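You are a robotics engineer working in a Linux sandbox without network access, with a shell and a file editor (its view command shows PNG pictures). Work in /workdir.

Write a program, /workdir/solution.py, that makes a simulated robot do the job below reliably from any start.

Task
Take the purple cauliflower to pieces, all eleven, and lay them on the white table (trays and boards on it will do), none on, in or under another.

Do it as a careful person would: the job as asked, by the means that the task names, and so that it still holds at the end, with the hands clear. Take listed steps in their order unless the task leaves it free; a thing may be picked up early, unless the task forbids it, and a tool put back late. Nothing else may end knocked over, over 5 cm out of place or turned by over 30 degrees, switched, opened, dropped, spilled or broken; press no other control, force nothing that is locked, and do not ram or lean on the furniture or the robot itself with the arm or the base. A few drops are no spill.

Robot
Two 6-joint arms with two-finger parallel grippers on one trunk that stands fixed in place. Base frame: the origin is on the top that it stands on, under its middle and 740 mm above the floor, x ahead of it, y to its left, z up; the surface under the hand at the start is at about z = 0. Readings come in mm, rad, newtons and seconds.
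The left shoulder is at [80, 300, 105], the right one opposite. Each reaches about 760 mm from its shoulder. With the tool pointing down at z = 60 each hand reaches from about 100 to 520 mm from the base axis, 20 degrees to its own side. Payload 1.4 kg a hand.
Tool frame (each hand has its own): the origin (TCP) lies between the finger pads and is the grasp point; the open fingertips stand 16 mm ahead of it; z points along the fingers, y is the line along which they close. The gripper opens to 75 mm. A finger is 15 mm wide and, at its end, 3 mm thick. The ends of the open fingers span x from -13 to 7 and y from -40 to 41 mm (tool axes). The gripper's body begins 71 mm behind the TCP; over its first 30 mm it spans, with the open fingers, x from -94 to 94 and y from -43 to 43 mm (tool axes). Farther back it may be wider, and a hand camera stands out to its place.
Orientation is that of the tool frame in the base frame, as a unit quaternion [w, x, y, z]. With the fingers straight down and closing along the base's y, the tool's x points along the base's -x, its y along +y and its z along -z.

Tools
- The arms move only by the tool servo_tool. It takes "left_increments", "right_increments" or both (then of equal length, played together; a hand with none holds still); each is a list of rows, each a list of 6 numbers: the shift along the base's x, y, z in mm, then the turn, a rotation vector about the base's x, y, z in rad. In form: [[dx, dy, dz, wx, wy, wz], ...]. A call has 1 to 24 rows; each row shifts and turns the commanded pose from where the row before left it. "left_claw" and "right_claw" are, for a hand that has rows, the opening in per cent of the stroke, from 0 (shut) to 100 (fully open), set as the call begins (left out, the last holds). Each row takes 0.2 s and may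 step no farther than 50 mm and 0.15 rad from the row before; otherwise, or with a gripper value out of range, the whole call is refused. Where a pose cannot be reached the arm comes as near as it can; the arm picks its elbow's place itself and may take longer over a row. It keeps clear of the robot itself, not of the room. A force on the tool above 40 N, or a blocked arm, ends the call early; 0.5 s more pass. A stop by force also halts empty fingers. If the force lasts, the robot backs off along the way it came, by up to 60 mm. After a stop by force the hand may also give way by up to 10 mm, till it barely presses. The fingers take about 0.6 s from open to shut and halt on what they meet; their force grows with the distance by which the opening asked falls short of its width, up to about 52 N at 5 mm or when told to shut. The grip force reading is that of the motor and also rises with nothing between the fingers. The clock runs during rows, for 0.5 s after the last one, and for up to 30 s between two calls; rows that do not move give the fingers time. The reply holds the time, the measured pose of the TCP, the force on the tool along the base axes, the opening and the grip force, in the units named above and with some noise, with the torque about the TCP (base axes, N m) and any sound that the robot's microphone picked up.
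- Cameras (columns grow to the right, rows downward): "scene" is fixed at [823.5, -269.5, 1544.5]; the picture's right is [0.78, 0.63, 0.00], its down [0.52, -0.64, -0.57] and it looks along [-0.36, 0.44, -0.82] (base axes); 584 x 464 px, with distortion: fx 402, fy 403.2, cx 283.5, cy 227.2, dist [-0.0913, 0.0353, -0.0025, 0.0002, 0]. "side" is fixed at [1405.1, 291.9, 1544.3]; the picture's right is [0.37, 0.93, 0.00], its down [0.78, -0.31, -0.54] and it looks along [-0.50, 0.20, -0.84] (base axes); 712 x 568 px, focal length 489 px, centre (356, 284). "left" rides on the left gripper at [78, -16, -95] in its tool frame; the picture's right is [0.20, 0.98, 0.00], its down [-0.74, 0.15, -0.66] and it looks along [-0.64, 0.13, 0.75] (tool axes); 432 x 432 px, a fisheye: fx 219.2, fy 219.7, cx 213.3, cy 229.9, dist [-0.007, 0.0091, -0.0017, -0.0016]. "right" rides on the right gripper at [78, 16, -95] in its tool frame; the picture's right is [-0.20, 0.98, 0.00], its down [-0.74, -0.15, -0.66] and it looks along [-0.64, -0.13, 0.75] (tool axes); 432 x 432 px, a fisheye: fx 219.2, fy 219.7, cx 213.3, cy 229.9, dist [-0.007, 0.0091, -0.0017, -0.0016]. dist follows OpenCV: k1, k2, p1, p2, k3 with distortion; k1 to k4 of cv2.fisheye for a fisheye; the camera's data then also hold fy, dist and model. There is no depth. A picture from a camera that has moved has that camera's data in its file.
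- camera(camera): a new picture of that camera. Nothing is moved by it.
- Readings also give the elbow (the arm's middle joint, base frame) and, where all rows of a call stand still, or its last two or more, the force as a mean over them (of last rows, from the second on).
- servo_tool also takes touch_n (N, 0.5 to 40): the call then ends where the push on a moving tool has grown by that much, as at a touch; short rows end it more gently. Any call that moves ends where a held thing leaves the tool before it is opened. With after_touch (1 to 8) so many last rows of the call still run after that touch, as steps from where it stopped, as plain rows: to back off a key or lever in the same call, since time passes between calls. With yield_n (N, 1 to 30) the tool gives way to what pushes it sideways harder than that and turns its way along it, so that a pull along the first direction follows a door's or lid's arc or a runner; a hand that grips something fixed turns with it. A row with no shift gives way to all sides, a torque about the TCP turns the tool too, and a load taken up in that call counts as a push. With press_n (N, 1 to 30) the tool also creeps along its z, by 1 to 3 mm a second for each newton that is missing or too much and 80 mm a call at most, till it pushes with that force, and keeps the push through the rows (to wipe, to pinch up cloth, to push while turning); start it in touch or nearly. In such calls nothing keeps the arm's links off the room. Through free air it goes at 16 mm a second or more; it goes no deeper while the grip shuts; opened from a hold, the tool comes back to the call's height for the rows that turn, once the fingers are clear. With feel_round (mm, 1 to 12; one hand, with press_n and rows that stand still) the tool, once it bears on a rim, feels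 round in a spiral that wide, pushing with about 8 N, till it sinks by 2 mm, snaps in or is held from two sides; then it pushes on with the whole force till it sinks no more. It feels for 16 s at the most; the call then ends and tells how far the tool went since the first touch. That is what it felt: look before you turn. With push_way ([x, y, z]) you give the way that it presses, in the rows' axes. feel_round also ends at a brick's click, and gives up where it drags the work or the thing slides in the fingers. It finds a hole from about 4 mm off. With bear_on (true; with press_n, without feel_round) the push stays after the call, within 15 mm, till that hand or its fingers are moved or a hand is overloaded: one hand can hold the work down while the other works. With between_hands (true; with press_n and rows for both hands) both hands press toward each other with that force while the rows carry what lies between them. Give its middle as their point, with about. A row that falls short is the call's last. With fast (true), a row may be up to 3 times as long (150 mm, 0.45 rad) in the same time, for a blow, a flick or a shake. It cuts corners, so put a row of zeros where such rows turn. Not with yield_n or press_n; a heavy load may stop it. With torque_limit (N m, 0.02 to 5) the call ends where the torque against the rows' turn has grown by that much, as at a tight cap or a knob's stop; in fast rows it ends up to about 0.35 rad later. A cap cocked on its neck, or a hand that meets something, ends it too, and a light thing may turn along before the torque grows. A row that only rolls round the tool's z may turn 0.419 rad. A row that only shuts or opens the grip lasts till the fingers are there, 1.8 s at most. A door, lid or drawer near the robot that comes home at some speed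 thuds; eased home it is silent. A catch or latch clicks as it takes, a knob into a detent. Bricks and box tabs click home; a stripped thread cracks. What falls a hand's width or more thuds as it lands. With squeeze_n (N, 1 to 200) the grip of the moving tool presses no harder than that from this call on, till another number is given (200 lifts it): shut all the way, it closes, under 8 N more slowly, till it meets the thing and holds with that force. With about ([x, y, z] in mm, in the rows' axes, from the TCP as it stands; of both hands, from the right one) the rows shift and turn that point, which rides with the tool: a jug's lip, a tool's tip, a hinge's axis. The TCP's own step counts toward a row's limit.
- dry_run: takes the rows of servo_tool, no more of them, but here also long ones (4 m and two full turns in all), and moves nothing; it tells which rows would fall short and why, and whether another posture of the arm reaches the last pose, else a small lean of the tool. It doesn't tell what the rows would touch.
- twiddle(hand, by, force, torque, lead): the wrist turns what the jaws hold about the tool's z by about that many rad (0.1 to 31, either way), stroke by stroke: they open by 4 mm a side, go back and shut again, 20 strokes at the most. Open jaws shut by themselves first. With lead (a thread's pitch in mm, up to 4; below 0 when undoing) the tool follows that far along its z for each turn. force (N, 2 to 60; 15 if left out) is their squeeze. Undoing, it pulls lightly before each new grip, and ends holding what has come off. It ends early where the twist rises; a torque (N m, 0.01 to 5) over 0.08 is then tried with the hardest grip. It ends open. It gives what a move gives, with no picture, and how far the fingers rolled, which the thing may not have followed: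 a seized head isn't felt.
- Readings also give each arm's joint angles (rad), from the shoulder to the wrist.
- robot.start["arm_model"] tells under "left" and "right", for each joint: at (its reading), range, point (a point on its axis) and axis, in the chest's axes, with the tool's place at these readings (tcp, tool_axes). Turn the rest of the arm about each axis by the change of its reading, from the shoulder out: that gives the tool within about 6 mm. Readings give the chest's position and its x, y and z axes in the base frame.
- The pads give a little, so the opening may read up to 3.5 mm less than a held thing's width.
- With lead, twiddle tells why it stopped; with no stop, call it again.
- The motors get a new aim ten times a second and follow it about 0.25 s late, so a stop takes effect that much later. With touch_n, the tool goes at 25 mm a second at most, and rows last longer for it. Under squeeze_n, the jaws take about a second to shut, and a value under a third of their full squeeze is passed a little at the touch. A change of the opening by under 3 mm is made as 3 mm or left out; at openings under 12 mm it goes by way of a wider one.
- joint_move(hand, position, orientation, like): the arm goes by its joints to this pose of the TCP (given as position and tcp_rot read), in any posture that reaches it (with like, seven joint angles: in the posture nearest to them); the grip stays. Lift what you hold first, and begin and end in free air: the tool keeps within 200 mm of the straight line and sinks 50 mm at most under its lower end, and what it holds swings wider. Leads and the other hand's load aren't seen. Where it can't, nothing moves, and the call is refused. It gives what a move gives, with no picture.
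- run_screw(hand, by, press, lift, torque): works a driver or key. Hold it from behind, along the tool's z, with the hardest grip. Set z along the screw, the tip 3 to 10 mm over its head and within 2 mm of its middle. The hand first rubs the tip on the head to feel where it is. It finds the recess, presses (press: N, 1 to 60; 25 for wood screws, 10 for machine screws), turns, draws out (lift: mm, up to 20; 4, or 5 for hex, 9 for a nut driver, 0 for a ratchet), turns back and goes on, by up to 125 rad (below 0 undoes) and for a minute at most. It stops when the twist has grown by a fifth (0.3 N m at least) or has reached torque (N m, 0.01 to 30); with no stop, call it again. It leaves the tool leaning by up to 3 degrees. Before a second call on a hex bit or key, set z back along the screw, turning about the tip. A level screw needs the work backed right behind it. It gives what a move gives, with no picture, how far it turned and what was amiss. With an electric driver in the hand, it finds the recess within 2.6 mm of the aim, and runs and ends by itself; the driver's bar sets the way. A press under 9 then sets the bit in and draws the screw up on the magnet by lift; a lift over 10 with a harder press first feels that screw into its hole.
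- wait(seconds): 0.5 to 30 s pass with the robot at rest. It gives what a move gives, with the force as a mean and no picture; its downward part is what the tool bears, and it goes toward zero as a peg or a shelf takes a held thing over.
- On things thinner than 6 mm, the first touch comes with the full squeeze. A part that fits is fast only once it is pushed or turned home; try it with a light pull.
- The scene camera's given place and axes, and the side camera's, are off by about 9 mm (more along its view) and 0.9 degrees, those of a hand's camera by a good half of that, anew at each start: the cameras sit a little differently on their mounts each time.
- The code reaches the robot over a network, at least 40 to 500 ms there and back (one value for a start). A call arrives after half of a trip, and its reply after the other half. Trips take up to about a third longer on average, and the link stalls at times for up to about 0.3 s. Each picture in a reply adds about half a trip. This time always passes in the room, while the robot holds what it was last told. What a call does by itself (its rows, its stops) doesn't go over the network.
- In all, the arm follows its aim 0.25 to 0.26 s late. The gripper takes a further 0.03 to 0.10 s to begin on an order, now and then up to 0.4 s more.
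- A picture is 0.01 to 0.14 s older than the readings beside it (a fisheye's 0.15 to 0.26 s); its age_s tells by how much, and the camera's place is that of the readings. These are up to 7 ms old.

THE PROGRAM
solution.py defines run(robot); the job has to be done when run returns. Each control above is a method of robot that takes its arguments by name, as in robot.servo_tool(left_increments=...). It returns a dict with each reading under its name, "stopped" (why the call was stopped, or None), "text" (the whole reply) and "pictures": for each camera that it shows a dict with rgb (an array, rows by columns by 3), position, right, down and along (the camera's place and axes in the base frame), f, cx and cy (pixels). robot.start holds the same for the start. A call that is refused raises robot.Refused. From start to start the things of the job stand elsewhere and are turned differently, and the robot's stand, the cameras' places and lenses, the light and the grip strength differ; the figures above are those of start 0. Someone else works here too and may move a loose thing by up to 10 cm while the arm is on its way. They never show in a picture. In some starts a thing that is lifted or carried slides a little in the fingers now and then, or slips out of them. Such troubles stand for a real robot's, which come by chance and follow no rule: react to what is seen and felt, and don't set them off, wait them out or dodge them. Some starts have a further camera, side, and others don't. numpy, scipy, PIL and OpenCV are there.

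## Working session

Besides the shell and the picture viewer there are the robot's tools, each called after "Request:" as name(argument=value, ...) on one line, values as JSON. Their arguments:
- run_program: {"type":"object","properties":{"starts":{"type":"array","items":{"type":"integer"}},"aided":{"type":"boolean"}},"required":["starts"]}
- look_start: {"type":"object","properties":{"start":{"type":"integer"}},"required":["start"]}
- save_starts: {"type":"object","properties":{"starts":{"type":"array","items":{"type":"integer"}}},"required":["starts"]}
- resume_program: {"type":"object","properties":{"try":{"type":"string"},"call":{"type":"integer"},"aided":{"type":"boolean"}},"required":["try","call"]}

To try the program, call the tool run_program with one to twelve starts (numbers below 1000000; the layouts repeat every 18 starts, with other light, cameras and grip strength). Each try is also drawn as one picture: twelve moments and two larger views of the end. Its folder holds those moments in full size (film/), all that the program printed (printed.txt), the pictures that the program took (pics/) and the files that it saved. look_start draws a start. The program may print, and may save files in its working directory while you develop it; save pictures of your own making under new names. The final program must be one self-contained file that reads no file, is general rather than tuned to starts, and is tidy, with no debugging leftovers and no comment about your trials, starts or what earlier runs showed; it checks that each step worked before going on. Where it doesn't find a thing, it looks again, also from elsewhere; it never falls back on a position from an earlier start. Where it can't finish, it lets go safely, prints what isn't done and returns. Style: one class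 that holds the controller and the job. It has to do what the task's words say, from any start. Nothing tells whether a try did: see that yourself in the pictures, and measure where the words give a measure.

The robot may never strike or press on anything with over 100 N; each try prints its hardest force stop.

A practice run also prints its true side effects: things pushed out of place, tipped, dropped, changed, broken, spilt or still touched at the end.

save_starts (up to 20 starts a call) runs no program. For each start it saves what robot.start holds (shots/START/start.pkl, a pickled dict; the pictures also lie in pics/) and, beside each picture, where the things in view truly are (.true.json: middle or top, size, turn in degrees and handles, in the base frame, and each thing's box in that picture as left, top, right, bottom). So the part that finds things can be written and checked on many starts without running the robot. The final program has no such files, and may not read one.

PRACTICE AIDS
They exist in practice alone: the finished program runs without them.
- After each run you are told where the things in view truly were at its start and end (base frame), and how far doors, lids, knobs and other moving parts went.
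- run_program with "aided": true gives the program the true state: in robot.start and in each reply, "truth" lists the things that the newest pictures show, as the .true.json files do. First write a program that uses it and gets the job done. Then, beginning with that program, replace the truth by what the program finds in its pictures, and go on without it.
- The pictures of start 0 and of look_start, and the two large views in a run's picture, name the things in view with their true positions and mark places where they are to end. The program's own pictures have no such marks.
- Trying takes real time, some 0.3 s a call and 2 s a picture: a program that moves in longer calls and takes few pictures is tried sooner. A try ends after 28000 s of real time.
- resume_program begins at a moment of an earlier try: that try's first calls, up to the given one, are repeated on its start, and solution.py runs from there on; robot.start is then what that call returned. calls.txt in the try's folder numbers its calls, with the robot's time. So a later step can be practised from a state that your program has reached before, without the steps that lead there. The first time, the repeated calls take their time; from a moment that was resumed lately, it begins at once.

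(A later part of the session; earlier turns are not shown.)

```bash
cd /workdir; cat src/ctl.py
```

```text
# ---------------------------------------------------------------- the controller and the job

TRIES = 15  # for each part


class Trouble(Exception):
    """A step did not work."""


class Cook:
    """Drives both arms and does the job."""

    def __init__(self, robot):
        self.robot = robot
        self.now = dict(robot.start)
        self.random = np.random.default_rng(0)
        chest = pose(self.now['chest position'], np.array(self.now['chest axes']).T)
        self.ideal = {hand: make_arm(self.now['arm_model'][hand], chest) for hand in HANDS}  # the arms as they are read
        self.arm = dict(self.ideal)  # and as they are thought to be
        self.pairs, self.levels = [], []
        self.told = {hand: self.reading(hand) for hand in HANDS}  # the commanded poses
        self.aim = dict(self.told)  # and where they truly lie
        self.nominal = {hand: inv(self.reading(hand)) @ make_view(self.now['pictures'][hand]).pose for hand in HANDS}
        self.mount = dict(self.nominal)
        self.mounts = {hand: [] for hand in HANDS}
        for hand in HANDS:
            self.check_mount(hand, make_view(self.now['pictures'][hand]))
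        self.parts = FLORETS + CORE
        self.head = {}  # the head's pose as each hand has seen it
        self.board = {}  # and that of the board's top
        self.tray = pose([0, 9999, 0])  # the board's top, as last seen
        self.laid = []  # places of loose pieces on the table
        self.carrier = None  # the hand that carries the head
        self.held = None  # and the part by which it does so
        self.stance = {}
        self.failures = dict.fromkeys(self.parts + STEM, 0)
        self.load = {hand: np.empty((0, 3)) for hand in HANDS}  # points on what a hand carries, in its frame
        self.hold = None  # the grip in which the core was last taken
        self.fumbles = 0  # how often in a row the core was reached for in vain
        self.doubt = False  # whether the head may have other florets than is thought
        self.loose = 0  # how many florets were heard to come loose and are not yet taken away

    # -- readings

    def reading(self, hand):
        w, x, y, z = self.now[hand + '_tcp_rot']
        return pose(self.now[hand + '_position'], Rotation.from_quat([x, y, z, w]).as_matrix())

    def correction(self, hand, angles):
        """The motion that takes the tool from where it is read to where it is thought to be."""
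        return forward(self.arm[hand], angles)[0] @ inv(forward(self.ideal[hand], angles)[0])

    def tool(self, hand):
        return self.correction(hand, self.angles(hand)) @ self.reading(hand)

    def angles(self, hand):
        return np.array(self.now[hand + '_joint angles'])[JOINTS]

    def gap(self, hand):
        return self.now[hand + '_finger_gap']

    def force(self, hand):
        return np.array(self.now.get(hand + '_mean force', self.now[hand + '_contact_force']))

    def call(self, control, **arguments):
        try:
            reply = getattr(self.robot, control)(**arguments)
        except self.robot.Refused as refusal:
            raise Trouble(f'a call was refused: {refusal}') from refusal
        before = self.tool(self.carrier or HANDS[0])
        if control == 'servo_tool':
            self.now = {key: value for key, value in self.now.items() if 'mean' not in key}
        self.now.update(reply)
        if self.carrier:
            old = self.head[self.carrier]
            new = self.tool(self.carrier) @ inv(before) @ old
            self.head = {hand: shifted(new, old, T) for hand, T in self.head.items()}
        self.loose = max(0, self.loose + reply['text'].count('pop') - reply['text'].count('snap'))
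        self.doubt |= 'thud' in reply['text']
        return reply

    # -- moving

    def as_read(self, hand, path):
        """The poses that an arm has to be told for its tool to go along a path, as far as its joints allow."""
        arm, angles, told = self.arm[hand], self.angles(hand), []
        for T in path:
            found = inverse(arm, T, angles, -0.5)
            angles = angles if found is None else found.clip(*arm.limits)
            if found is None or (angles != found).any():
                T = forward(arm, angles)[0]
            told.append(inv(self.correction(hand, angles)) @ T)
        return told, T

    def stand(self, hand):
        """Notes that a hand is told to be where it is."""
        self.told[hand], self.aim[hand] = self.reading(hand), self.tool(hand)

    def play(self, paths, rest=0, **options):
        """Takes hands through lists of poses, together. False if the move was stopped."""
        length, told, ends = max(map(len, paths.values())) + rest, {}, {}
        for hand, path in paths.items():
            told[hand], ends[hand] = self.as_read(hand, path)
            told[hand] = [self.told[hand]] + told[hand] + told[hand][-1:] * (length - len(path))
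        rows = {hand: [] for hand in paths}
        for i in range(length):
            count = int(max(max(np.array(apart(*path[i:i + 2])) / [48, 0.145]) for path in told.values())) + 1
            for hand, path in told.items():
                A, B = path[i:i + 2]
                row = np.r_[B[:3, 3] - A[:3, 3], rotvec(B[:3, :3] @ A[:3, :3].T)] / count
                rows[hand] += [(row * (np.abs(row).max() > 0.002)).tolist()] * count
        for first in range(0, max(map(len, rows.values())), 24):
            chunk = {hand + '_increments': rows[hand][first:first + 24] for hand in paths}
            if self.call('servo_tool', **chunk, **options)['stopped']:
                for hand in paths:
                    self.stand(hand)
                return False
        for hand in paths:
            self.told[hand], self.aim[hand] = told[hand][-1], ends[hand]
        return True

    def line(self, hand, goal, step=20, rest=1, **options):
        distance, angle = apart(self.aim[hand], goal)
        count = int(max(distance / step, angle / 0.12)) + 1
        return self.play({hand: [between(self.aim[hand], goal, (i + 1) / count) for i in range(count)]}, rest, **options)

    def glide(self, hand, goal, step=8, **options):
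        """Takes the tool straight to a goal, each joint's aim leading by as much as friction holds that joint back."""
        arm, start, lead = self.arm[hand], self.tool(hand), self.sag(hand)
        count, way, path = int(max(np.array(apart(start, goal)) / [step, 0.1])) + 1, [self.angles(hand)], []
        for share in np.linspace(0, 1, count + 1):
            way.append(inverse(arm, between(start, goal, share), way[-1], -0.3))
            if way[-1] is None:
                raise Trouble('a pose is out of reach')
        for angles, change in zip(way[1:], np.gradient(way[1:], axis=0)):
            push = FRICTION * np.clip(count * change / 0.003, -1, 1)
            lead = np.where(lead * push >= push ** 2, lead, push)
            path.append(forward(arm, angles + lead)[0])
        return self.play({hand: path}, 2, **options)

    def settle(self, hand, goal, within_mm):
        for leeway in (1, 1, 1.8):
            if (np.array(apart(self.tool(hand), goal)) > leeway * np.array([within_mm, 0.02])).any():
                self.glide(hand, goal)

    def sag(self, hand):
        """How far each joint is from its aim."""
        aim, now = (inverse(self.arm[hand], T, self.angles(hand), -0.3) for T in (self.aim[hand], self.tool(hand)))
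        return np.zeros(6) if aim is None or now is None else aim - now

    def loaded(self, hand, goal, force, point, sag):
        """The aim at which the tool, held back at a goal, pushes with a force at one of its points."""
        angles = inverse(self.arm[hand], goal, self.angles(hand), -0.3)
        if angles is None:
            raise Trouble('a pose is out of reach')
        T, points, axes = forward(self.arm[hand], angles)
        return forward(self.arm[hand], angles + sag + np.cross(axes, apply(T, point) - points) @ force / STIFFNESS)[0]

    def jaws(self, hand, gap, rows=4, **options):
        return self.play({hand: [self.aim[hand]] * rows}, **{hand + '_claw': float(np.clip(gap / 0.75, 0, 100))}, **options)

    def body(self, hand, angles, gap=75):
        """Points on a hand, and the middle line of its arm."""
        T, joints, _ = forward(self.arm[hand], angles)
        links = np.vstack([np.linspace(a, b, 6) for a, b in zip(joints[1:], joints[2:])])
        return apply(T, np.vstack([hand_points(gap, self.nominal[hand][:3, 3]), self.load[hand]])), links

    def clearance(self, hand, angles, others, gap=75, floor=None):
        """The least room between an arm in a posture and the table, the robot itself and the head."""
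        points, links = self.body(hand, angles, gap)
        shoulder = self.arm[hand].points[0]
        if floor is None:
            floor = 55 if self.head else 110
        room = [points[:, 2].min() - floor, links[6:, 2].min() - 58, norm((links[-7] - shoulder)[:2]) - 90,
                elbow_room(points), elbow_room(links) - 35,
                norm(points - np.c_[np.tile(shoulder[:2], (len(points), 1)), points[:, 2].clip(0, 130)], axis=1).min() - 75,
                cdist(points, links[:8]).min() - 50, cdist(points, others[0]).min() - 35, cdist(links, others[1]).min() - 100,
                cdist(points, others[1]).min() - 60, cdist(links, others[0]).min() - 60]
        if self.head and self.carrier != hand:
            local = apply(inv(self.head[hand]), points)
            near = local[norm(local - HEART, axis=1) < 130]
            room += [distance_to(SHAPE.bodies[name], near).min(initial=99) - 10 for name in self.parts]
        return min(room)

    def others(self, hand):
        other = OTHER[hand]
        return self.body(other, self.angles(other), self.gap(other))

    def solve(self, hand, goal):
        """Joint angles for a pose of the tool; None if it is out of reach."""
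        arm = self.arm[hand]
        for seed in (self.angles(hand), arm.home, arm.home + 1.6 * np.eye(6)[5], arm.home - 1.6 * np.eye(6)[5]):
            angles = inverse(arm, goal, seed)
            if angles is not None:
                return angles
        return None

    def nearest(self, hand, goal):
        """A pose of the tool within reach that is near to a given one."""
        arm = self.arm[hand]
        if self.solve(hand, goal) is None and posture(arm, goal)[1] > -0.4:
            return forward(arm, posture(arm, goal)[0].clip(arm.limits[0] + 0.06, arm.limits[1] - 0.06))[0]
        return goal

    def travel(self, hand, goal, **options):
        """Takes a hand to a pose through free air, by its joints."""
        arm, others = self.arm[hand], self.others(hand)

        def check_aim():
            if np.abs(self.sag(hand)).max() > (0.12 if len(self.load[hand]) else 0.06):
                self.stand(hand)  # the robot has dropped some of what it was told

        check_aim()
        first = inverse(arm, self.aim[hand], self.angles(hand))
        first, last = self.angles(hand) if first is None else first, self.solve(hand, goal)
        if last is None:
            raise Trouble('a pose is out of reach')

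        def steps(way, size):
            return np.vstack([np.linspace(a, b, int(np.abs(b - a).max() / size) + 2)[1:] for a, b in zip(way, way[1:])])

        def room(angles):
            return self.clearance(hand, angles, others)

        def limited(angles):
            return np.clip(angles, arm.limits[0] + 0.03, arm.limits[1] - 0.03)

        def escape(angles):
            way = [angles]
            while len(way) < 9 and room(way[-1]) < 20:
                way.append(max(limited(way[-1] + 0.06 * unit(self.random.normal(size=(24, 6)))), key=room))
            return way

        for wanted in (15, 8, 0, -8):
            leaving, coming = escape(first), escape(last)[::-1]
            least = min(wanted, room(leaving[-1]) - 2, room(coming[0]) - 2)
            for attempt in range(200):
                vias = np.linspace(leaving[-1], coming[0], 3 + attempt % 2)[1:-1]
                vias += self.random.normal(0, min(0.1 + attempt / 100, 0.7), vias.shape) * (attempt > 0)
                way = steps([leaving[-1], *limited(vias), coming[0]], 0.075)
                if all(room(angles) > least for angles in self.random.permutation(way)):
                    way = [*leaving[1:], *way, *coming[1:]][:-1]
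                    if not self.play({hand: [forward(arm, angles)[0] for angles in way] + [goal]}, 2, **options):
                        raise Trouble('the arm was stopped on its way')
                    check_aim()
                    if (np.array(apart(self.tool(hand), goal)) > [60, 0.35]).any():
                        raise Trouble('the arm did not arrive')
                    return
        raise Trouble('no free way')

    def park(self, hand):
        """Takes a hand up to its own side."""
        base = self.arm[hand].points[0]
        goal = pose([base[0] + 330, 1.05 * base[1], 250], frame([0.7, 0, -0.7], Y))
        if apart(self.aim[hand], goal)[0] > 1:
            self.travel(hand, goal, **{hand + '_claw': 100})

    def carry(self, hand, part=None):
        """Notes which hand now has the head, if any, and by which part."""
        if self.carrier:
            self.load[self.carrier] = np.empty((0, 3))
        self.carrier, self.held, self.board = hand, part, {}
        if hand:
            points = np.vstack([SHAPE.bodies[name].points for name in self.parts])
            self.load[hand] = apply(inv(self.tool(hand)) @ self.head[hand], convex(points).points)

    def note_parts(self, parts):
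        """Notes which parts the head still has."""
        self.loose = max(0, self.loose + min(0, len(parts) - len(self.parts)))
        self.parts = parts

    # -- seeing

    def check_mount(self, hand, view):
        """Notes how a hand's camera sits on it, going by the open fingers in its picture."""
        if self.gap(hand) > 70 and len(self.mounts[hand]) < 5:
            mount = true_mount(view, self.nominal[hand], self.gap(hand))
            if mount is not None:
                self.mounts[hand].append(mount)
                self.mount[hand] = min(self.mounts[hand][::-1], key=lambda a: sum(apart(a, b)[0] for b in self.mounts[hand]))

    def picture(self, hand):
        """A new picture from a hand, and the pose of its camera."""
        picture = self.call('camera', camera=hand)['pictures'][hand]
        view = make_view(picture, np.split(apply(inv(self.mount[hand]), finger_points(self.gap(hand))), 2))
        self.check_mount(hand, view)
        return view, self.correction(hand, self.angles(hand)) @ view.pose @ inv(self.nominal[hand]) @ self.mount[hand]

    def sighting(self, hand):
        """Where the head is from a hand, and how that arm stands."""
        angles = self.angles(hand)
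        return SimpleNamespace(hand=hand, angles=angles, head=inv(forward(self.arm[hand], angles)[0]) @ self.head[hand])

    def calibrate(self, hand, earlier=None):
        """Refines the arms' models by the head as a hand has just seen it, and as it was seen or is held by the other."""
        if self.carrier or earlier:
            self.pairs.append((self.sighting(hand), earlier or self.sighting(self.carrier)))
        if self.board:
            self.levels.append(self.sighting(hand))
        for each, errors in joint_errors(self.ideal, self.pairs, self.levels).items():
            before, angles = self.tool(each), inverse(self.arm[each], self.aim[each], self.angles(each), -0.5)
            self.arm[each] = SimpleNamespace(**{**vars(self.ideal[each]), 'home': self.ideal[each].home - errors})
            self.aim[each] = self.correction(each, self.angles(each) if angles is None else angles) @ self.told[each]
            for poses in (self.head, self.board):
                if each in poses:
                    poses[each] = self.tool(each) @ inv(before) @ poses[each]
        self.share(hand)

    def share(self, hand):
        """Has both hands go by what one has seen of a head that lies on the table."""
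        if not self.carrier:
            self.head = dict.fromkeys(HANDS, self.head[hand])
            self.board = dict.fromkeys(self.board, self.board.get(hand))

    def eye_pose(self, hand, target, distance, side=0.0):
        """A free pose from which a hand's camera looks down at a point."""
        others, choices = self.others(hand), []
        toward = unit((target - self.arm[hand].points[0]) * [1, 1, 0])
        for farther, swing, lean in itertools.product((0, 35, 70, 105), (0, 0.5, -0.5, 1, -1), (0.44, 0.18, 0.7, 0.95)):
            ahead = rot((side + swing) * Z) @ toward
            along = np.sin(lean) * ahead - np.cos(lean) * Z
            goal = pose(target - (distance + farther) * along, frame(along, ahead) @ rot(-0.3 * X)) @ inv(self.nominal[hand])
            angles = inverse(self.arm[hand], goal, self.arm[hand].home)
            if angles is not None:
                choices.append((self.clearance(hand, angles, others), goal))
                if choices[-1][0] > 15:
                    return goal
        if not choices or max(room for room, _ in choices) < 5:
            raise Trouble('no place to look from')
        return max(choices, key=lambda choice: choice[0])[1]

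    def follow(self, hand, slack, face=False, count=False, guesses=()):
        """Looks at the head where it is expected and notes where it is, and on request which florets it has.

        It goes by the cut face if told to or if that is what shows, else by the dome. False if it is not seen there."""
        view, camera = self.picture(hand)
        head, board, parts = self.head[hand], self.board.get(hand), self.parts
        starts = [inv(camera) @ H for H in (head, *guesses)]
        if face or unit(apply(inv(head), camera[:3, 3]) - [15, 0, 30])[1] > 0.55:
            T, score = max((track_face(view, T, parts, slack) for T in starts), key=lambda fit: fit[1])
            B = None
        else:
            if board is not None:
                P = inv(head) @ board
                board = inv(camera) @ head @ pose(P[:3, 3] * [1, 1, 0], rot(np.arctan2(P[1, 0], P[0, 0]) * Z))
            if count:
                moved = [] if self.carrier else [aligned(view, starts[0], parts)]
                T, B, score, parts = recount(view, starts + moved, board, parts, self.loose, slack)
                if parts == CORE and self.held == CORE:
                    self.note_parts(parts)
                    return True
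            else:
                T, B, score = max((track(view, T, board, parts, slack) for T in starts), key=lambda fit: fit[2])
        if score > 0.42:
            self.head[hand] = camera @ T
            self.note_parts(parts)
            if B is not None:
                self.board[hand] = camera @ B
            self.share(hand)
        return score > 0.42
```

```bash
cd /workdir; sed -n 280,322p src/job.py; cat src/grips.py src/stage.py src/run.py
```

```text
        raise Trouble('the topmost floret is still fast')

    # -- the other florets, which one hand pulls off while the other holds the core

    def present(self, grips, pull=0 * Z, again=True):
        """Takes the head to where the free hand can best take one of some grips and pull there. Returns that grip."""
        carrier, free = self.carrier, OTHER[self.carrier]
        self.head[free] = self.head[carrier]
        hold, faults = inv(self.head[carrier]) @ self.tool(carrier), []
        holding = apply(hold, hand_points(self.gap(carrier) + 8, self.nominal[carrier][:3, 3]))
        for grip in grips:
            coming = hand_points(grip.gap, self.nominal[free][:3, 3])
            room = min(cdist(apply(back(grip.pose, way), coming), holding).min() for way in (-grip.push, 15, 40))
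            faults.append(grip.fault + (max(0, 16 - room) / 4) ** 2 + self.random.uniform(0, self.failures[grip.name]))
        up = (5 if self.loose else 1) * Z if self.held == CORE else 25 * self.head[carrier][2, :3]
        T, pick, _ = stage([self.arm[carrier], self.arm[free]], hold, np.array([grip.pose for grip in grips]), np.array(faults),
                           root_of(grips[0].name), pull, up, self.random, self.angles(carrier))
        goal = self.nearest(carrier, T @ hold)
        if self.clearance(carrier, posture(self.arm[carrier], goal)[0], self.others(carrier)) < 15:
            self.park(free)
        self.travel(carrier, goal)
        self.line(carrier, shifted(self.aim[carrier], self.tool(carrier), goal), 8)
        if self.held != CORE:
            if not self.follow(carrier, (8, 0.15)):
                self.follow(carrier, (8, 0.15), guesses=self.swung(carrier, 0.25 * Y, 0.5 * Y, 0.8 * Y))
            if again and apart(self.head[carrier], T)[1] > 0.15:
                return self.present(grips, pull, False)
        self.head[free] = self.head[carrier]
        return grips[pick]

    def pick_up(self, name):
        """Lifts the head by the floret that is next, or else by its stem."""
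        cost, hand, grip = self.choose(self.head['left'], grips_on(name, self.parts) + stem_grips(self.parts))
        if cost > 40:
            raise Trouble('the head is out of reach')
        self.park(OTHER[hand])
        self.take(hand, grip)
        if not self.raise_up(hand, grip.name):
            self.lay(hand)

    def swung(self, hand, *turns):
        """The poses that the head has, as a hand sees it, if it has turned either way in the fingers that carry it."""
        grip = self.head[hand] @ inv(self.head[self.carrier]) @ self.tool(self.carrier)


# ---------------------------------------------------------------- grips, in the head's frame

# A floret comes off along z, so they are taken from the top down. For each: where the tip of the finger on its lower
# side goes, the way that the fingers point, the way to the other finger, the opening to come with, the force with
# which that tip is worked into a seam, and the least opening of a grip that goes deep enough to hold.
GRIPS = dict(
    D=([26, -43, 70], [-0.15, 0.2, -0.96], [-0.12, 1, 0], 49, 10, 12),
    G=([-23, -15, 68], [0.24, 0.25, -0.94], [0.96, 0, 0.25], 39, 12, 18),
    B=([75, -13, 36], [-0.72, 0.23, -0.66], [-0.68, -0.05, 0.73], 50, 12, 22),
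    I=([-36, -18, 19], [0.42, 0.25, -0.88], [0.9, 0.03, 0.43], 42, 5, 19),
    J=([-18.5, -35.5, -10], [0.75, 0.66, 0], Z, 64, 0, 31),
    H=([-5.5, -43.5, -9], [0.5, 0.87, 0], Z, 68, 0, 35),
    E=([-5, -54, 39], [-0.36, 0.68, -0.64], [0.78, 0.59, 0.19], 58, 0, 27.5),
    F=([19.5, -47, -10], [0.02, 1, 0], Z, 58, 0, 26.5),
    C=([43, -35, -10], [-0.52, 0.85, 0], Z, 58, 0, 28),
    A=([56.5, -12, -10], [-0.97, 0.24, 0], Z, 52, 0, 22))
VEER = dict(E=[0.15, -0.5, 0], J=[-0.33, -0.03, 0])  # pulled aside too: E in line with the core's hold, J away from H
TAPER = 0.35  # rad from a tool's z to the middle line of its fingers


def both_rolls(middle, axes, lean=0.0, **rest):
    """The two grips that have their fingertips on either side of a point; side tells which finger is the lower one."""
    rolls = axes @ rot(-lean * Y), axes @ FLIP[:3, :3] @ rot(-lean * Y)
    return [SimpleNamespace(pose=pose(middle - R @ TIP, R), way=axes[:, 2], side=side, **rest) for side, R in zip((-1, 1), rolls)]


def grips_on(name, parts, swings=(0, -0.2, 0.2, -0.4, 0.4)):
    """Ways to take a floret, each with a measure of its faults."""
    tip, z, y, gap, push, _ = GRIPS[name]
    axes, grips = frame(z, y), []
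    pivot = tip + axes @ [0, gap / 2 + 1.5, -10 * (push == 0)]
    for swing in swings:
        R = axes @ rot(swing * Y)
        grips += both_rolls(pivot + R[:, 2] * 10 * (push == 0), R, TAPER * (y is Z), name=name, tip=np.array(tip, float), gap=gap,
                            push=push, fault=(swing / 0.3) ** 2)
    dome = np.isin(SHAPE.owner, list(parts))
    for grip in grips:
        in_view = dot(unit(apply(grip.pose, [78, 0, -140]) - SHAPE.cells[dome]), SHAPE.normals[dome]).clip(0).sum()
        grip.fault += (max(0, 350 - in_view) / 90) ** 2
        fingers = apply(grip.pose, np.vstack([finger_points(gap - 18, 5) - margin * X for margin in (0, 4)]))
        for other in set(parts) - {name, CORE} if not push else ():
            grip.fault += (max(0, 6 - distance_to(SHAPE.bodies[other], fingers).min()) / 2) ** 2
    return {'J': grips[:6:2], 'H': grips[1::2]}.get(name, grips) if 'H' in parts else grips  # or a finger catches on the next one


def stem_grips(parts):
    """Ways to take the stem, with one pad on a cut face and the broad side of the fingers away from the florets."""
    grips = []
    for closing, aside in ((-Y, Z), (Z, -Y)):
        for lean in np.radians(np.arange(-90, 91, 15)):
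            z = np.cos(lean) * X - np.sin(lean) * aside
            middle = (-41 if set(parts) & set('IJ') else -36) * X + 11.5 * closing + 5.5 * aside + 4 * z
            grips += both_rolls(middle, frame(z, closing), name=STEM, gap=42, push=0, fault=5 + lean ** 2)
    return [grip for grip in grips if grip.pose[0, 0] > -0.1]


def core_grip(hand, parts):
    """How a hand holds the core: from the upright cut face, between its underside and the seat of floret D.

    While B is there, that seat is too narrow for more than the end of a finger."""
    depth = 15 if 'B' in parts else 19
    return both_rolls([16.5, -depth, 17.5], frame(-Y, Z), 0.3, name=CORE, gap=58, push=0, fault=0, depth=depth)[hand == 'left']


def lookouts(mount):
    """Poses of a hand, in the form of grips, in which its camera faces the dome."""
    along = -direction(78, 38)
    cameras = [pose(HEART - 215 * along, frame(along, rot(roll * along) @ X) @ rot(-0.3 * X)) for roll in np.arange(0, 6.2, 0.52)]
    return [SimpleNamespace(pose=camera @ inv(mount), name=CORE, gap=75, push=0, fault=0) for camera in cameras]


def next_part(parts):
    return next((name for name in GRIPS if name in parts), CORE)


def root_of(name):
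    return HEART + ROOT * SHAPE.axis.get(name, 0)


def resting_poses(parts):
    """The ways in which what is left of the head may lie on a level top, the steadiest first."""
    points = np.vstack([SHAPE.bodies[name].points for name in parts])
    middle = np.average([SHAPE.bodies[name].middle for name in parts], 0, [1 + 1.5 * (name == CORE) for name in parts])
    ways = np.vstack([-Z, Y, SPHERE])
    height = ((points - middle) @ ways.T).max(0)
    steady = height < np.where(ways @ ways.T > 0.94, height, 999).min(1) + 1.5
    downs = [0, 1]
    for i in np.argsort(height):
        if steady[i] and (ways[downs] @ ways[i]).max() < 0.92:
            downs.append(i)
    return [pose((height[i] + middle @ ways[i]) * Z, frame(-ways[i], np.cross(ways[i], [1, 0, 0.01])).T) for i in downs]


# ---------------------------------------------------------------- where the two hands work together

PULL = 27  # N; no floret is pulled harder
BRUISE = 35.5  # N; nor does a finger press harder on one
CLAMP = 50  # N; the squeeze on the core
LAG = 0.43  # rad; an arm counts as blocked when a joint is much farther than this from its aim
KNUCKLES = np.array([(0, 0, 16), (-90, -50, -70), (-90, 50, -70), (10, -55, -70), (10, 55, -70), (100, 0, -105),
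                     (-80, 0, -205), (-10, 0, -205), (-45, -36, -205), (-45, 36, -205)], float)


def strain_cost(arm, T, point, force):
    """How awkward it is for an arm to reach tool poses and to pull there; also the middle line of the arm."""
    angles, margin = posture(arm, T)
    bent = angles + strain(arm, angles, point, force)
    (_, joints, _), (sprung, sprung_joints, _) = forward(arm, angles), forward(arm, bent)
    away, away_margin = posture(arm, back(T, 70))
    margin = np.min([margin, away_margin, np.minimum(bent - arm.limits[0], arm.limits[1] - bent).min(1)], 0)
    points = np.concatenate([apply(T, KNUCKLES), apply(sprung, KNUCKLES), apply(sprung, [[0, 0, 70]])], 1)
    links = np.concatenate([joints[:, 2:], sprung_joints[:, 2:], forward(arm, away)[1][:, 2:]], 1)
    room = np.min([points[..., 2].min(1) - 80, links[..., 2].min(1) - 110, elbow_room(points) - 30, elbow_room(links) - 60], 0)
    jump = norm(sprung[:, :3, 3] - T[:, :3, 3], axis=1)
    cost = (np.maximum(0, 0.2 - margin) / 0.06) ** 2 + (np.maximum(0, -room) / 8) ** 2 + jump / 60
    cost += (np.maximum(0, np.maximum(np.abs(bent - angles).max(1), 0.8 * norm(bent - angles, axis=1)) - LAG) / 0.04) ** 2
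    return cost, angles, np.concatenate([joints[:, 2:], (joints[:, 2:3] + joints[:, 3:4]) / 2], 1)


def stage(arms, hold, grips, faults, point, pull, up, random, near):
    """A pose of the head in which one arm, near to a posture, can hold it and the other can pull at a point (both in its frame).

    The longer up is, the more is it kept upright. Returns the pose, the number of the grip that the other arm takes, and the cost."""
    count, brood = 20000, 4000
    T = pose(random.uniform([220, -120, 120], [500, 120, 380], (count, 3)), Rotation.random(count, random).as_matrix())
    picks = random.integers(len(grips), size=count)
    for spread in np.geomspace(0.5, 0.03, 10):
        force, heart = T[:, :3, :3] @ pull, apply(T, point)
        fits = strain_cost(arms[0], T @ hold, heart, -force), strain_cost(arms[1], T @ grips[picks], heart, force)
        room = norm(fits[0][2][:, :, None] - fits[1][2][:, None], axis=3).min((1, 2))
        cost = fits[0][0] + fits[1][0] + faults[picks] + (np.maximum(0, 130 - room) / 10) ** 2 + (heart[:, 2] / 200) ** 2
        cost += norm((heart - [330, 0, 0])[:, :2] / 150, axis=1) ** 2 + (norm(up) - T[:, 2, :3] @ up) ** 2 + 0.15 * norm(fits[0][1] - near, axis=1)
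        best = np.argsort(cost)[:int(900 * spread)]
        result = T[best[0]], picks[best[0]], cost[best[0]]
        parents = np.resize(best, brood)
        T, picks, size = T[parents], picks[parents], spread * (np.arange(brood) >= len(best))[:, None]
        T = pose(T[:, :3, 3] + 100 * size * random.normal(size=(brood, 3)), rot(size * random.normal(size=(brood, 3))) @ T[:, :3, :3])
        picks = np.where(random.random(brood) < 0.5 * size[:, 0], random.integers(len(grips), size=brood), picks)
    return result


def run(robot):
    Cook(robot).work()
```

```bash
cd /workdir; cat src/tables.py | cut -c1-200 | head -60; cat dev/x.py dev/f2.py dev/f4.py dev/b.sh dev/final.sh dev/lg2.sh dev/keepb.sh
```

```text
# The cauliflower's dome by direction from its heart. Columns run from the tip (0 degrees) to the stem (144 degrees),
# rows from the upright cut face to the one that it lies on.
# Its radius in mm, two digits for every 3 degrees:
RADIUS = """
76717071737374767570687275788082818082807879818281818283828585858282817976737975676561595755535151
76717071747474777672707377798283828283817980838584838486868584838384838280747476716865605755535151
76717171747475777774727479808283838484827981858686868686868584838585848482757577767269656057535351
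76717171757575777775737680818283848484827982858686868686858483838585848482767577777571696560585651
76717173757576777775747781818283848483827981848585868686868482818484848381767677777472706861585651
76717174767676787875747781818283848382817979838485868686868582828484848381767677767372706860545251
76717275767676787875747780818283838383828078818486878786868482848585858281787677757372706860535251
76717276767677787876747679808183838384848278798487878786858283858586858381807677757271696761575651
76717376777677787876757578808183838384858379798286878684838184858585858381807777757471696661605651
76717376777676787877757578808183838385858379787983848382818184848484848280797576767573706562605651
76717376777676787978767577808183838384848279787981828081818386858484848281787575767673696561565551
76717475777676798079777576798184848483828079798083848384848485858585848281787676767573696561595651
76717475777676798079787675778184848381807980828486878786868483838484848280777676747371676461615651
76717475777676787980797674768083838179787983848587888787878683828283838279757574737067666461605651
76727474767676787979787674747780807977788183848687878787878785808081818076737372716865646259575651
76727474767676787979787673747677787877778182848687878686868684797778787876737272706764636258565551
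76737474767676787878777572737577798179777982848586868585858482797879808078747376757165656359575651
76737474767676787878777573747779828382797882858686858484838181818182838380777577777369656462595651
76747474767676777879777574787980838483817880858687868484828183848283838381777576767472666463605651
76757475777677787879777575808081828484848179828586858383818284858483828180787575757472686362615651
76757475777677787878767577818180828384848379808284838182828385858483828180787474757471696562615651
76757476777577787778767578818281818284858480798384838485848384848383828180787475757471686663595651
76757477777475787777757578828381818284848481828585848586858383848382818179777475757471686663605651
76767577777274777777757478828282828283848280838685858585868583848383828078767576767370686664615651
76767577777274777776757478818283848382817979828586868686868583838383828077767576757371686564615651
76767577777374767776747478818283858482807879828486878787868583818383828177757576767472696563605651
76767577767473747675737378808284858582807879828486878787868582818283838278747475767573706663585651
76767576757372727574737377798384858483807979848586868787868683808283838179757475767472686463605551
76767676747272707473727378798183848383807979848585858586878784808082828079777373727268635960585451
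76767676747271697372727378798081828283827978838584848486878581798081817978747272687163595756565351
76767676747270697272727278797978808182827978828183828284868580797980817976747171676761595757565351
"""
# Its shade from dark (0) to light (9), a digit for every 1.5 degrees; a dot where it is not purple:
SHADE = """
............................5....................................6..............................
...............6...........557......77..................667..7424678656544476...................
..............567.....55...6677..6677797334456667545666677686742456555665436665.5...............
.............55677..34556.555646435565662345764654555667776565236676456754235775555.............
.............45767763456773464655556666633467657566675556756752577565666642258975555466.........
............545867752456753576766567667622454667767645676547643566566776643258977654456555......
........7..55457688424455466877445676886125746676654567666687545676567766532678556556555555.....
.......6776555567994244556775333456888862266688555666666556764467765667765226876565566555555....
......4677555565798424566875245465677776335778846655567556543247777787765432688756556665555.....
......4676555566787424567773356676776787535568756645674466752146543467776433468876756676666.....
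......4676556467787424567774466767766766644578447667754677863254544444675433568766766466665.....
.....54676656567896524556774566766563245533654345456545777753566676665355433586556777556655.....
.....44676756567886524565775556755762467632435467656655667633555666666456543586436777666665.....
....554666755566566533566865556856835666642334677566676777524666755567666543477535677566665.....
....554566755554577541556965555765635756652135677667667866336766666565577653467544445656665.....
....664566653333577552545864545776546767774355677567777775246766666666668754476446543456665.....
...76645676413346885524347645556664575788753665677788878643677766677765777544674567644456554....
...66645666414456875623457734667764555778764765787777766634666656766755778643675666555545555....
...66645667425566775632456854577753766888862564666677766623544556656654666643577776456544566....
...67645567425666765743357843466444667888741232344554246325566556755565654422456776554544576....
..667645567535756876753357833455454577887633321222321133224587665665556775533567786765564576....
..567645567535746876774358734455656666777523532453432255433587666677656675434777765676655667....
import pickle,time,traceback,os
np.set_printoptions(suppress=True,precision=1,linewidth=200)
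SHOTS=[];FOL=[];VERB=[0]
def heard(r): return ' '.join(l[6:] for l in r.get('text','').split('\n') if l.startswith('heard'))
def ii(v): return ','.join('%d'%round(x) for x in v)
def ff(v): return ','.join('%.2f'%x for x in v)
class Done(BaseException): pass
class Dev(Cook):
    def __init__(s,robot,state=None):
        s.n=0;s.stop=None;s.last=''
        if state:
            s.__dict__.update(pickle.load(open('/workdir/dev/st/%s.pkl'%state,'rb')));s.robot=robot;s.now.update({k:v for k,v in robot.start.items() if k!='pictures'});s.stop=None;s.key=state.rsplit('_',1)[0]+'r';s.failures.setdefault('S',0);s.__dict__.setdefault('loose',0);s.__dict__.setdefault('fumbles',0);s.__dict__.setdefault('doubt',False);s.__dict__.setdefault('hold',core_grip(s.carrier or 'left',''))
            if 'by_core' in s.__dict__: s.held=CORE if s.__dict__.pop('by_core') else getattr(s,'held',None) if s.carrier else None
        else:
            Cook.__init__(s,robot);s.key='%s%d'%(TAG,int(abs(robot.start['pictures']['scene']['position'][0]*10))%10000)
        print('key',s.key)
    def p(s,*a): print(*a,end=' | ')
    def call(s,control,**a):
        s.n+=1;r=Cook.call(s,control,**a)
        if r.get('stopped') and 'as much as was asked' not in r['stopped']: s.p('STOP',r['stopped'][11:].split(';')[0][:110].replace('the ',''))
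        if heard(r): s.p('<%s>'%heard(r).strip())
        return r
    def keep(s,name=None):
        os.makedirs('/workdir/dev/st',exist_ok=True)
        pickle.dump({k:v for k,v in s.__dict__.items() if k not in('robot','seen','stop','now')}|{'now':{k:v for k,v in s.now.items() if k!='pictures'}},open('/workdir/dev/st/%s_%s.pkl'%(s.key,name or s.n),'wb'))
    def step(s,name):
        s.keep();print('\n@%d t%d %s:'%(s.n,s.now['time'],s.parts),end=' ')
        if s.stop and s.stop(s): raise Done
        return Cook.step(s,name)
    def picture(s,h):
        s.seen=Cook.picture(s,h);return s.seen
    def follow(s,h,*a,**k):
        old=s.head[h];parts=s.parts;ob=s.board.get(h);r=Cook.follow(s,h,*a,**k);FOL.append(dict(good=r,q={x:s.angles(x) for x in HANDS},tools={x:s.tool(x) for x in HANDS},heads=dict(s.head),carrier=s.carrier,sag={x:s.sag(x) for x in HANDS},n=s.n,h=h,old=old,new=s.head[h],board=ob,parts=parts,a=a,k=k,cam=s.seen[1],gap=s.gap(h),score=SC[0],tool=s.tool(h),pic=s.now['pictures'][h]));d=inv(old)@s.head[h];c=[20,-30,30];e=norm(apply(d,c)-c)
        if VERB[0]>1 or not r or k.get('guesses') or e>(25 if k.get('count') else 6): s.p('see',h[0],'%.2f'%SC[0],ii(apply(d,c)-c),'%d°'%np.degrees(norm(rotvec(d))),'' if r else 'BAD')
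        if parts!=s.parts: s.p('CENSUS',s.parts)
        if VERB[0]>1 or not r or parts!=s.parts: s.shot(h,'%d'%s.n)
        return r
    def identify(s,h,spot,side):
        r=Cook.identify(s,h,spot,side);s.p('id',h[0],ii(spot),r,'%.2f'%SC[1],*((ii(s.head[h][:3,3]),'yaw%d'%np.degrees(np.arctan2(s.head[h][1,0],s.head[h][0,0])),'up',ff(s.head[h][2,:3])) if r else ()));s.shot(h,'id%d'%s.n);return r
    def shot(s,h,text=''):
        view,cam=s.seen;im=view.soft.clip(0,255).astype(np.uint8)[...,::-1].copy();c=np.array([216,216])
        if h in s.head:
            T=inv(cam)@s.head[h];m=render(view,T,s.parts)[0];cv2.drawContours(im,cv2.findContours((m>0.5).astype(np.uint8),cv2.RETR_LIST,cv2.CHAIN_APPROX_NONE)[0],-1,(0,255,0),1)
            c=project(view,apply(T,np.mean([SHAPE.bodies[n].middle for n in s.parts],0))).astype(int).clip(135,297)
            if inv(T)[1,3]>0:
                for q in project(view,apply(T,face_edges(s.parts)[0])): cv2.circle(im,tuple(q.astype(int).tolist()),0,(0,0,255),-1)
        im=im[c[1]-135:c[1]+135,c[0]-135:c[0]+135].copy();cv2.putText(im,'%s %s %.2f'%(h[0],text,SC[0]),(3,14),0,0.5,(0,0,255),1);SHOTS.append(im)
    def calibrate(s,h,e=None):
        Cook.calibrate(s,h,e)
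        if e or VERB[0]>1: s.p('cal',*(ii(np.degrees(s.ideal[x].home-s.arm[x].home)) for x in HANDS),'mount',*('%d:%s'%(len(s.mounts[x]),ii(s.mount[x][:3,3]-s.nominal[x][:3,3])) for x in HANDS))
    def tips(s,h,grip=None):
        T=inv(s.head[h])@s.tool(h);k=(grip.side if grip else -1)*Y*(s.gap(h)/2+1.5)
        return '%s/%s g%.0f'%(ii(apply(T,TIP+k)),ii(apply(T,TIP-k)),s.gap(h))
    def choose(s,*a):
        r=Cook.choose(s,*a);s.chosen=r[0];return r
    def touch(s,h,grip):
        s.p(grip.name+h[0],'f%.1f s%d'%(grip.fault,grip.side)+('' if s.carrier else ' c%.0f'%s.chosen));Cook.touch(s,h,grip);s.p(s.tips(h,grip))
    def shut(s,h):
        Cook.shut(s,h);s.shuts=getattr(s,'shuts',[])+[s.gap(h)]
    def pinch(s,h,grip):
        s.shuts=[]
        try: Cook.pinch(s,h,grip)
        finally:
            if len(s.shuts)>1: s.p('PINCH',ii(s.shuts))
    def take(s,h,grip):
        Cook.take(s,h,grip)
        if VERB[0]>1 and grip.name!=CORE:
            old=dict(s.head);s.follow(h,(5,.05));s.shot(h,grip.name);s.p('took',s.tips(h,grip));s.head=old
        else: s.p('g%.0f'%s.gap(h))
    def work_in(s,h,grip,force,rock=0.,tilt=0.):
        Cook.work_in(s,h,grip,force,rock,tilt)
        if VERB[0]>1 and grip.name!='D':
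            old=dict(s.head);s.p('w%d'%force,s.tips(h,grip));s.follow(h,(4,.04));s.p('=',s.tips(h,grip));s.head=old
        if grip.name in 'DB' and rock: s.p('w%d'%force,s.tips(h,grip).split('/')[0],'g%.0f'%s.gap(h))
    def travel(s,h,goal,**o):
        q0=s.angles(h)
        try: Cook.travel(s,h,goal,**o)
        except Trouble as t:
            q=s.solve(h,goal);s.p('TRAVEL',h[0],ff(q0),'now',ff(s.angles(h)),'want',ff(q) if q is not None else None,'other',ff(s.angles(OTHER[h])),[l[:160] for l in s.now['text'].split('\n') if not l.startswith(('left_','right_','chest','time'))][:3]);raise
    def turn_head(s): s.p('TURN');Cook.turn_head(s);s.p('yaw%d'%np.degrees(np.arctan2(s.head['left'][1,0],s.head['left'][0,0])))
    def present(s,*a):
        r=Cook.present(s,*a);T=s.head[s.carrier];s.p('st%.0f'%SC[2],ii(T[:3,3]),'up%.1f'%T[2,2]);return r
    def inspect(s): s.p('INSPECT');Cook.inspect(s);s.p('%.2f'%SC[0]);s.shot(OTHER[s.carrier],'insp%d'%s.n)
    def secure(s,h): s.p('SECURE');Cook.secure(s,h)
    def exert(s,h,f,pt,tools=None):
        r=Cook.exert(s,h,f,pt,tools);s.forces=getattr(s,'forces',[(0,0,0)])[-1:]+[(norm(f),norm(s.force(h)),tools is not None)];return r
    def pull(s,h,root):
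        r=Cook.pull(s,h,root);s.p('pull',r,'F%d (%d:%d)%s'%(s.forces[-1][0],*s.forces[-2][:2],' wig'*s.forces[-1][2]),'g%.0f,%.0f'%(s.gap(h),s.gap(OTHER[h])))
        return r
    def holds_well(s,h,*a):
        r=Cook.holds_well(s,h,*a);off=inv(s.hold.pose)@inv(s.head[h])@s.tool(h);s.p('hold' if r else 'HOLD','%.2f'%SC[0],ii(apply(off,TIP)-TIP),ii(np.degrees(rotvec(off)))+'°','g%.1f'%s.gap(h))
        if VERB[0]: s.shot(h,'hold%d'%s.n)
        return r
    def attempt(s,*a): return Cook.attempt(*a)
    def patches(s,h):
        r=Cook.patches(s,h);new=[ii(p[:2]) for p,_ in r if s.room_at(p)>45 and s.room_by_head(p)>90]
        if new: s.p('new',*new)
        return r
    def survey(s): s.p('SURVEY');s.patches=lambda h:(lambda r:(s.p(len(r)),r)[1])(Cook.patches(s,h));Cook.survey(s)
    def set_down(s): s.p('SETDOWN');Cook.set_down(s)
    def lay(s,h,**k):
        Cook.lay(s,h,**k);s.p('lay',ii(s.laid[-1]))
SC=[0,0,0]
def _wrap(f,i,k):
    def g(*a,**kw):
        r=f(*a,**kw);SC[k]=r[i];return r
    return g
track=_wrap(track,2,0);recount=_wrap(recount,2,0);track_face=_wrap(track_face,1,0);recognise=_wrap(recognise,2,1);stage=_wrap(stage,2,2)
def go(g,stop=None,f=None):
    g.stop=stop;t=time.process_time()
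    try: (f or g.work)()
    except Done: pass
    except Exception: print('\nCRASH',traceback.format_exc()[-700:])
    print('\nEND @%d t%d cpu%d'%(g.n,g.now['time'],time.process_time()-t),g.parts);ims=SHOTS[-24:];cols=6
    while ims and len(ims)%cols: ims.append(0*ims[0])
    if ims: cv2.imwrite('/workdir/tmp/m_%s.png'%g.key,np.vstack([np.hstack(ims[i:i+cols]) for i in range(0,len(ims),cols)]))
    pickle.dump(FOL,open('/workdir/tmp/f_%s.pkl'%g.key,'wb'))
    print('\n'*2500)
def at_follow(robot,state,n,file=None):
    g=Dev(robot,state);r=[r for r in pickle.load(open('/workdir/tmp/%s.pkl'%(file or 'f_'+state.split('_')[0]),'rb')) if r['n']==n][0]
    for h in HANDS: g.told[h]=g.reading(h);g.aim[h]=g.tool(h);g.head[h]=g.tool(h)@inv(r['tools'][h])@r['heads'][h]
    g.parts=r['parts'];return g
def wrench(g,h,root):
    H=g.head[h];f=g.force(h);m=1000*np.array(g.now[h+'_moment'])+np.cross(g.tool(h)[:3,3]-apply(H,root),f)
    return H[:3,:3].T@f,H[:3,:3].T@m
def which(robot,states):
    def d(k):
        n=pickle.load(open('/workdir/dev/st/%s.pkl'%k,'rb'))['now'];return sum(norm(np.subtract(n[h+'_position'],robot.start[h+'_position'])) for h in HANDS)
    return min(states,key=d)
TAG='d'
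def jaws(s,h,gap,rows=4,**o):
    r=Cook.jaws(s,h,gap,rows,**o)
    if o.get('squeeze_n')==10: s.p('lg%.1f'%s.gap(h))
    return r
Dev.jaws=jaws
def run(robot):
    VERB[0]=1;g=Dev(robot);go(g,lambda s:sum(s.failures.values())>22)
TAG='j'
def jaws(s,h,gap,rows=4,**o):
    f=s.now[h+'_gripper_force'],s.gap(h);r=Cook.jaws(s,h,gap,rows,**o)
    if rows==2: s.p('CL %.0f/%.1f>%.0f/%.1f'%(*f,s.now[h+'_gripper_force'],s.gap(h)))
    return r
Dev.jaws=jaws
def run(robot):
    VERB[0]=1;g=Dev(robot,which(robot,['d824_233','d1969_289','d4473_271']));n=len(g.parts)
    go(g,lambda s:sum(s.failures.values())>9 or (len(s.parts)<n and s.held==CORE and (s.holds_well(s.carrier) or 1)))
#!/bin/bash
cd /workdir/src; cat head.py tables.py geom.py shape.py vision.py find.py face.py arm.py grips.py stage.py ctl.py job.py > ../solution.py; cd ../dev; cat x.py "$@" >> ../solution.py
#!/bin/bash
cd /workdir/src; cat head.py tables.py geom.py shape.py vision.py find.py face.py arm.py grips.py stage.py ctl.py job.py run.py > ../solution.py
#!/bin/bash
# like lg.sh all, but leaves out the steps that went plainly well
W=${W:-420} bash dev/lg.sh $1 "$2" all | grep -v '^key' | grep -vE "^@[0-9]+ [A-K]+: ([lr]0[^|]*\|)?hold [^|]*\|st[^|]*\|[A-J][lr] [^|]*\|([lr]0[^|!]*\|)?[^|]*g[0-9]+\|(w1[^|]*\|)*(g[0-9]+\|)?(SECURE\|hold [^|]*\|)?<pop>\|(w1[^|]*\|g[0-9]+\|)?\+F[^|]*\|(new [^|]*\|)?lay [^|]*\|$" | grep -vE "^@0 .*True.*cal|^@8 .*<pop>.*lay|^@[0-9]+ K: (INSPECT\|[hH][^|]*\|st1[^|]*\|0.00\|)?$|Kl f0.0 s1\|[^|]*\|g3.\|hold [^|]*\|$|: G[lr] f[^|]*\|[^|]*\|g2.\|[lr]0[^|]*\|$"
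#!/bin/bash
mkdir -p tmp/b$1; for d in runs/$1_start*; do k=$(head -1 $d/printed.txt | cut -d' ' -f2); cp tmp/f_$k.pkl tmp/m_$k.png tmp/b$1/ 2>/dev/null; echo -n "${d##*start} $k, "; done; echo
```

```bash
cd /workdir; bash dev/final.sh; python3 -c "import ast;ast.parse(open('solution.py').read());print('ok')"; wc solution.py; grep -n "open(\|pickle\|/workdir" solution.py
```

```text
ok
  1939  12584 106609 solution.py
```

Request:
run_program(starts=[125])

```text
start 125: the program ran to its end; ended at 1014 s after 469 calls; force stops 0; side effects: none; picture: runs/152_start125/film.png
truly, at the start (base frame, mm): white table top [345.0, 69.0, 0.0], turned 90.0 degrees; purple cauliflower middle [187.0, -8.0, 31.0], turned 104.0 degrees; purple floret middle [171.0, 52.0, 30.0], turned 104.0 degrees; purple floret middle [176.0, 42.0, 55.0], turned 104.0 degrees; purple floret middle [198.0, 46.0, 33.0], turned 104.0 degrees; purple floret middle [181.0, 16.0, 71.0], turned 104.0 degrees; purple floret middle [203.0, 26.0, 56.0], turned 104.0 degrees; purple floret middle [195.0, -8.0, 67.0], turned 104.0 degrees; purple floret middle [220.0, -1.0, 38.0], turned 104.0 degrees; purple floret middle [195.0, -26.0, 55.0], turned 104.0 degrees; purple floret middle [213.0, -21.0, 35.0], turned 104.0 degrees; yellow parts board middle [199.0, 17.0, 6.0], turned -76.0 degrees; vinegar cruet middle [275.0, -690.0, 46.0], turned 90.0 degrees
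truly, at the end (base frame, mm): white table top [345.0, 69.0, 0.0], turned 90.0 degrees; purple cauliflower middle [422.0, 219.0, 9.0], turned -22.0 degrees; purple floret middle [153.0, -36.0, 34.0], turned -161.0 degrees; purple floret middle [342.0, -224.0, 14.0], turned 135.0 degrees; purple floret middle [259.0, -18.0, 38.0], turned -138.0 degrees; purple floret middle [313.0, 164.0, 27.0], turned 142.0 degrees; purple floret middle [312.0, -131.0, 16.0], turned -109.0 degrees; purple floret middle [548.0, -195.0, 13.0], turned -173.0 degrees; purple floret middle [462.0, -292.0, 14.0], turned 118.0 degrees; purple floret middle [491.0, -65.0, 13.0], turned -38.0 degrees; purple floret middle [448.0, -159.0, 14.0], turned -60.0 degrees; purple floret middle [247.0, -210.0, 20.0], turned 40.0 degrees; yellow parts board middle [199.0, 17.0, 6.0], turned -76.0 degrees; vinegar cruet middle [275.0, -690.0, 46.0], turned 90.0 degrees
truly, parts that move: window handle turns from 0 (shut) to 90 (open) degrees: 0 at the start, 0 to 0 on the way, 0 at the end
Trouble: a pose is out of reach
```

```bash
cd /workdir; cp solution.py dev/final_v7.py; cp -r src dev/src_v7; cat runs/152_start125/printed.txt; ls runs/152_start125 | head
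```

```text
Trouble: a pose is out of reach
calls.txt
film
film.png
pics
printed.txt
solution.py
```

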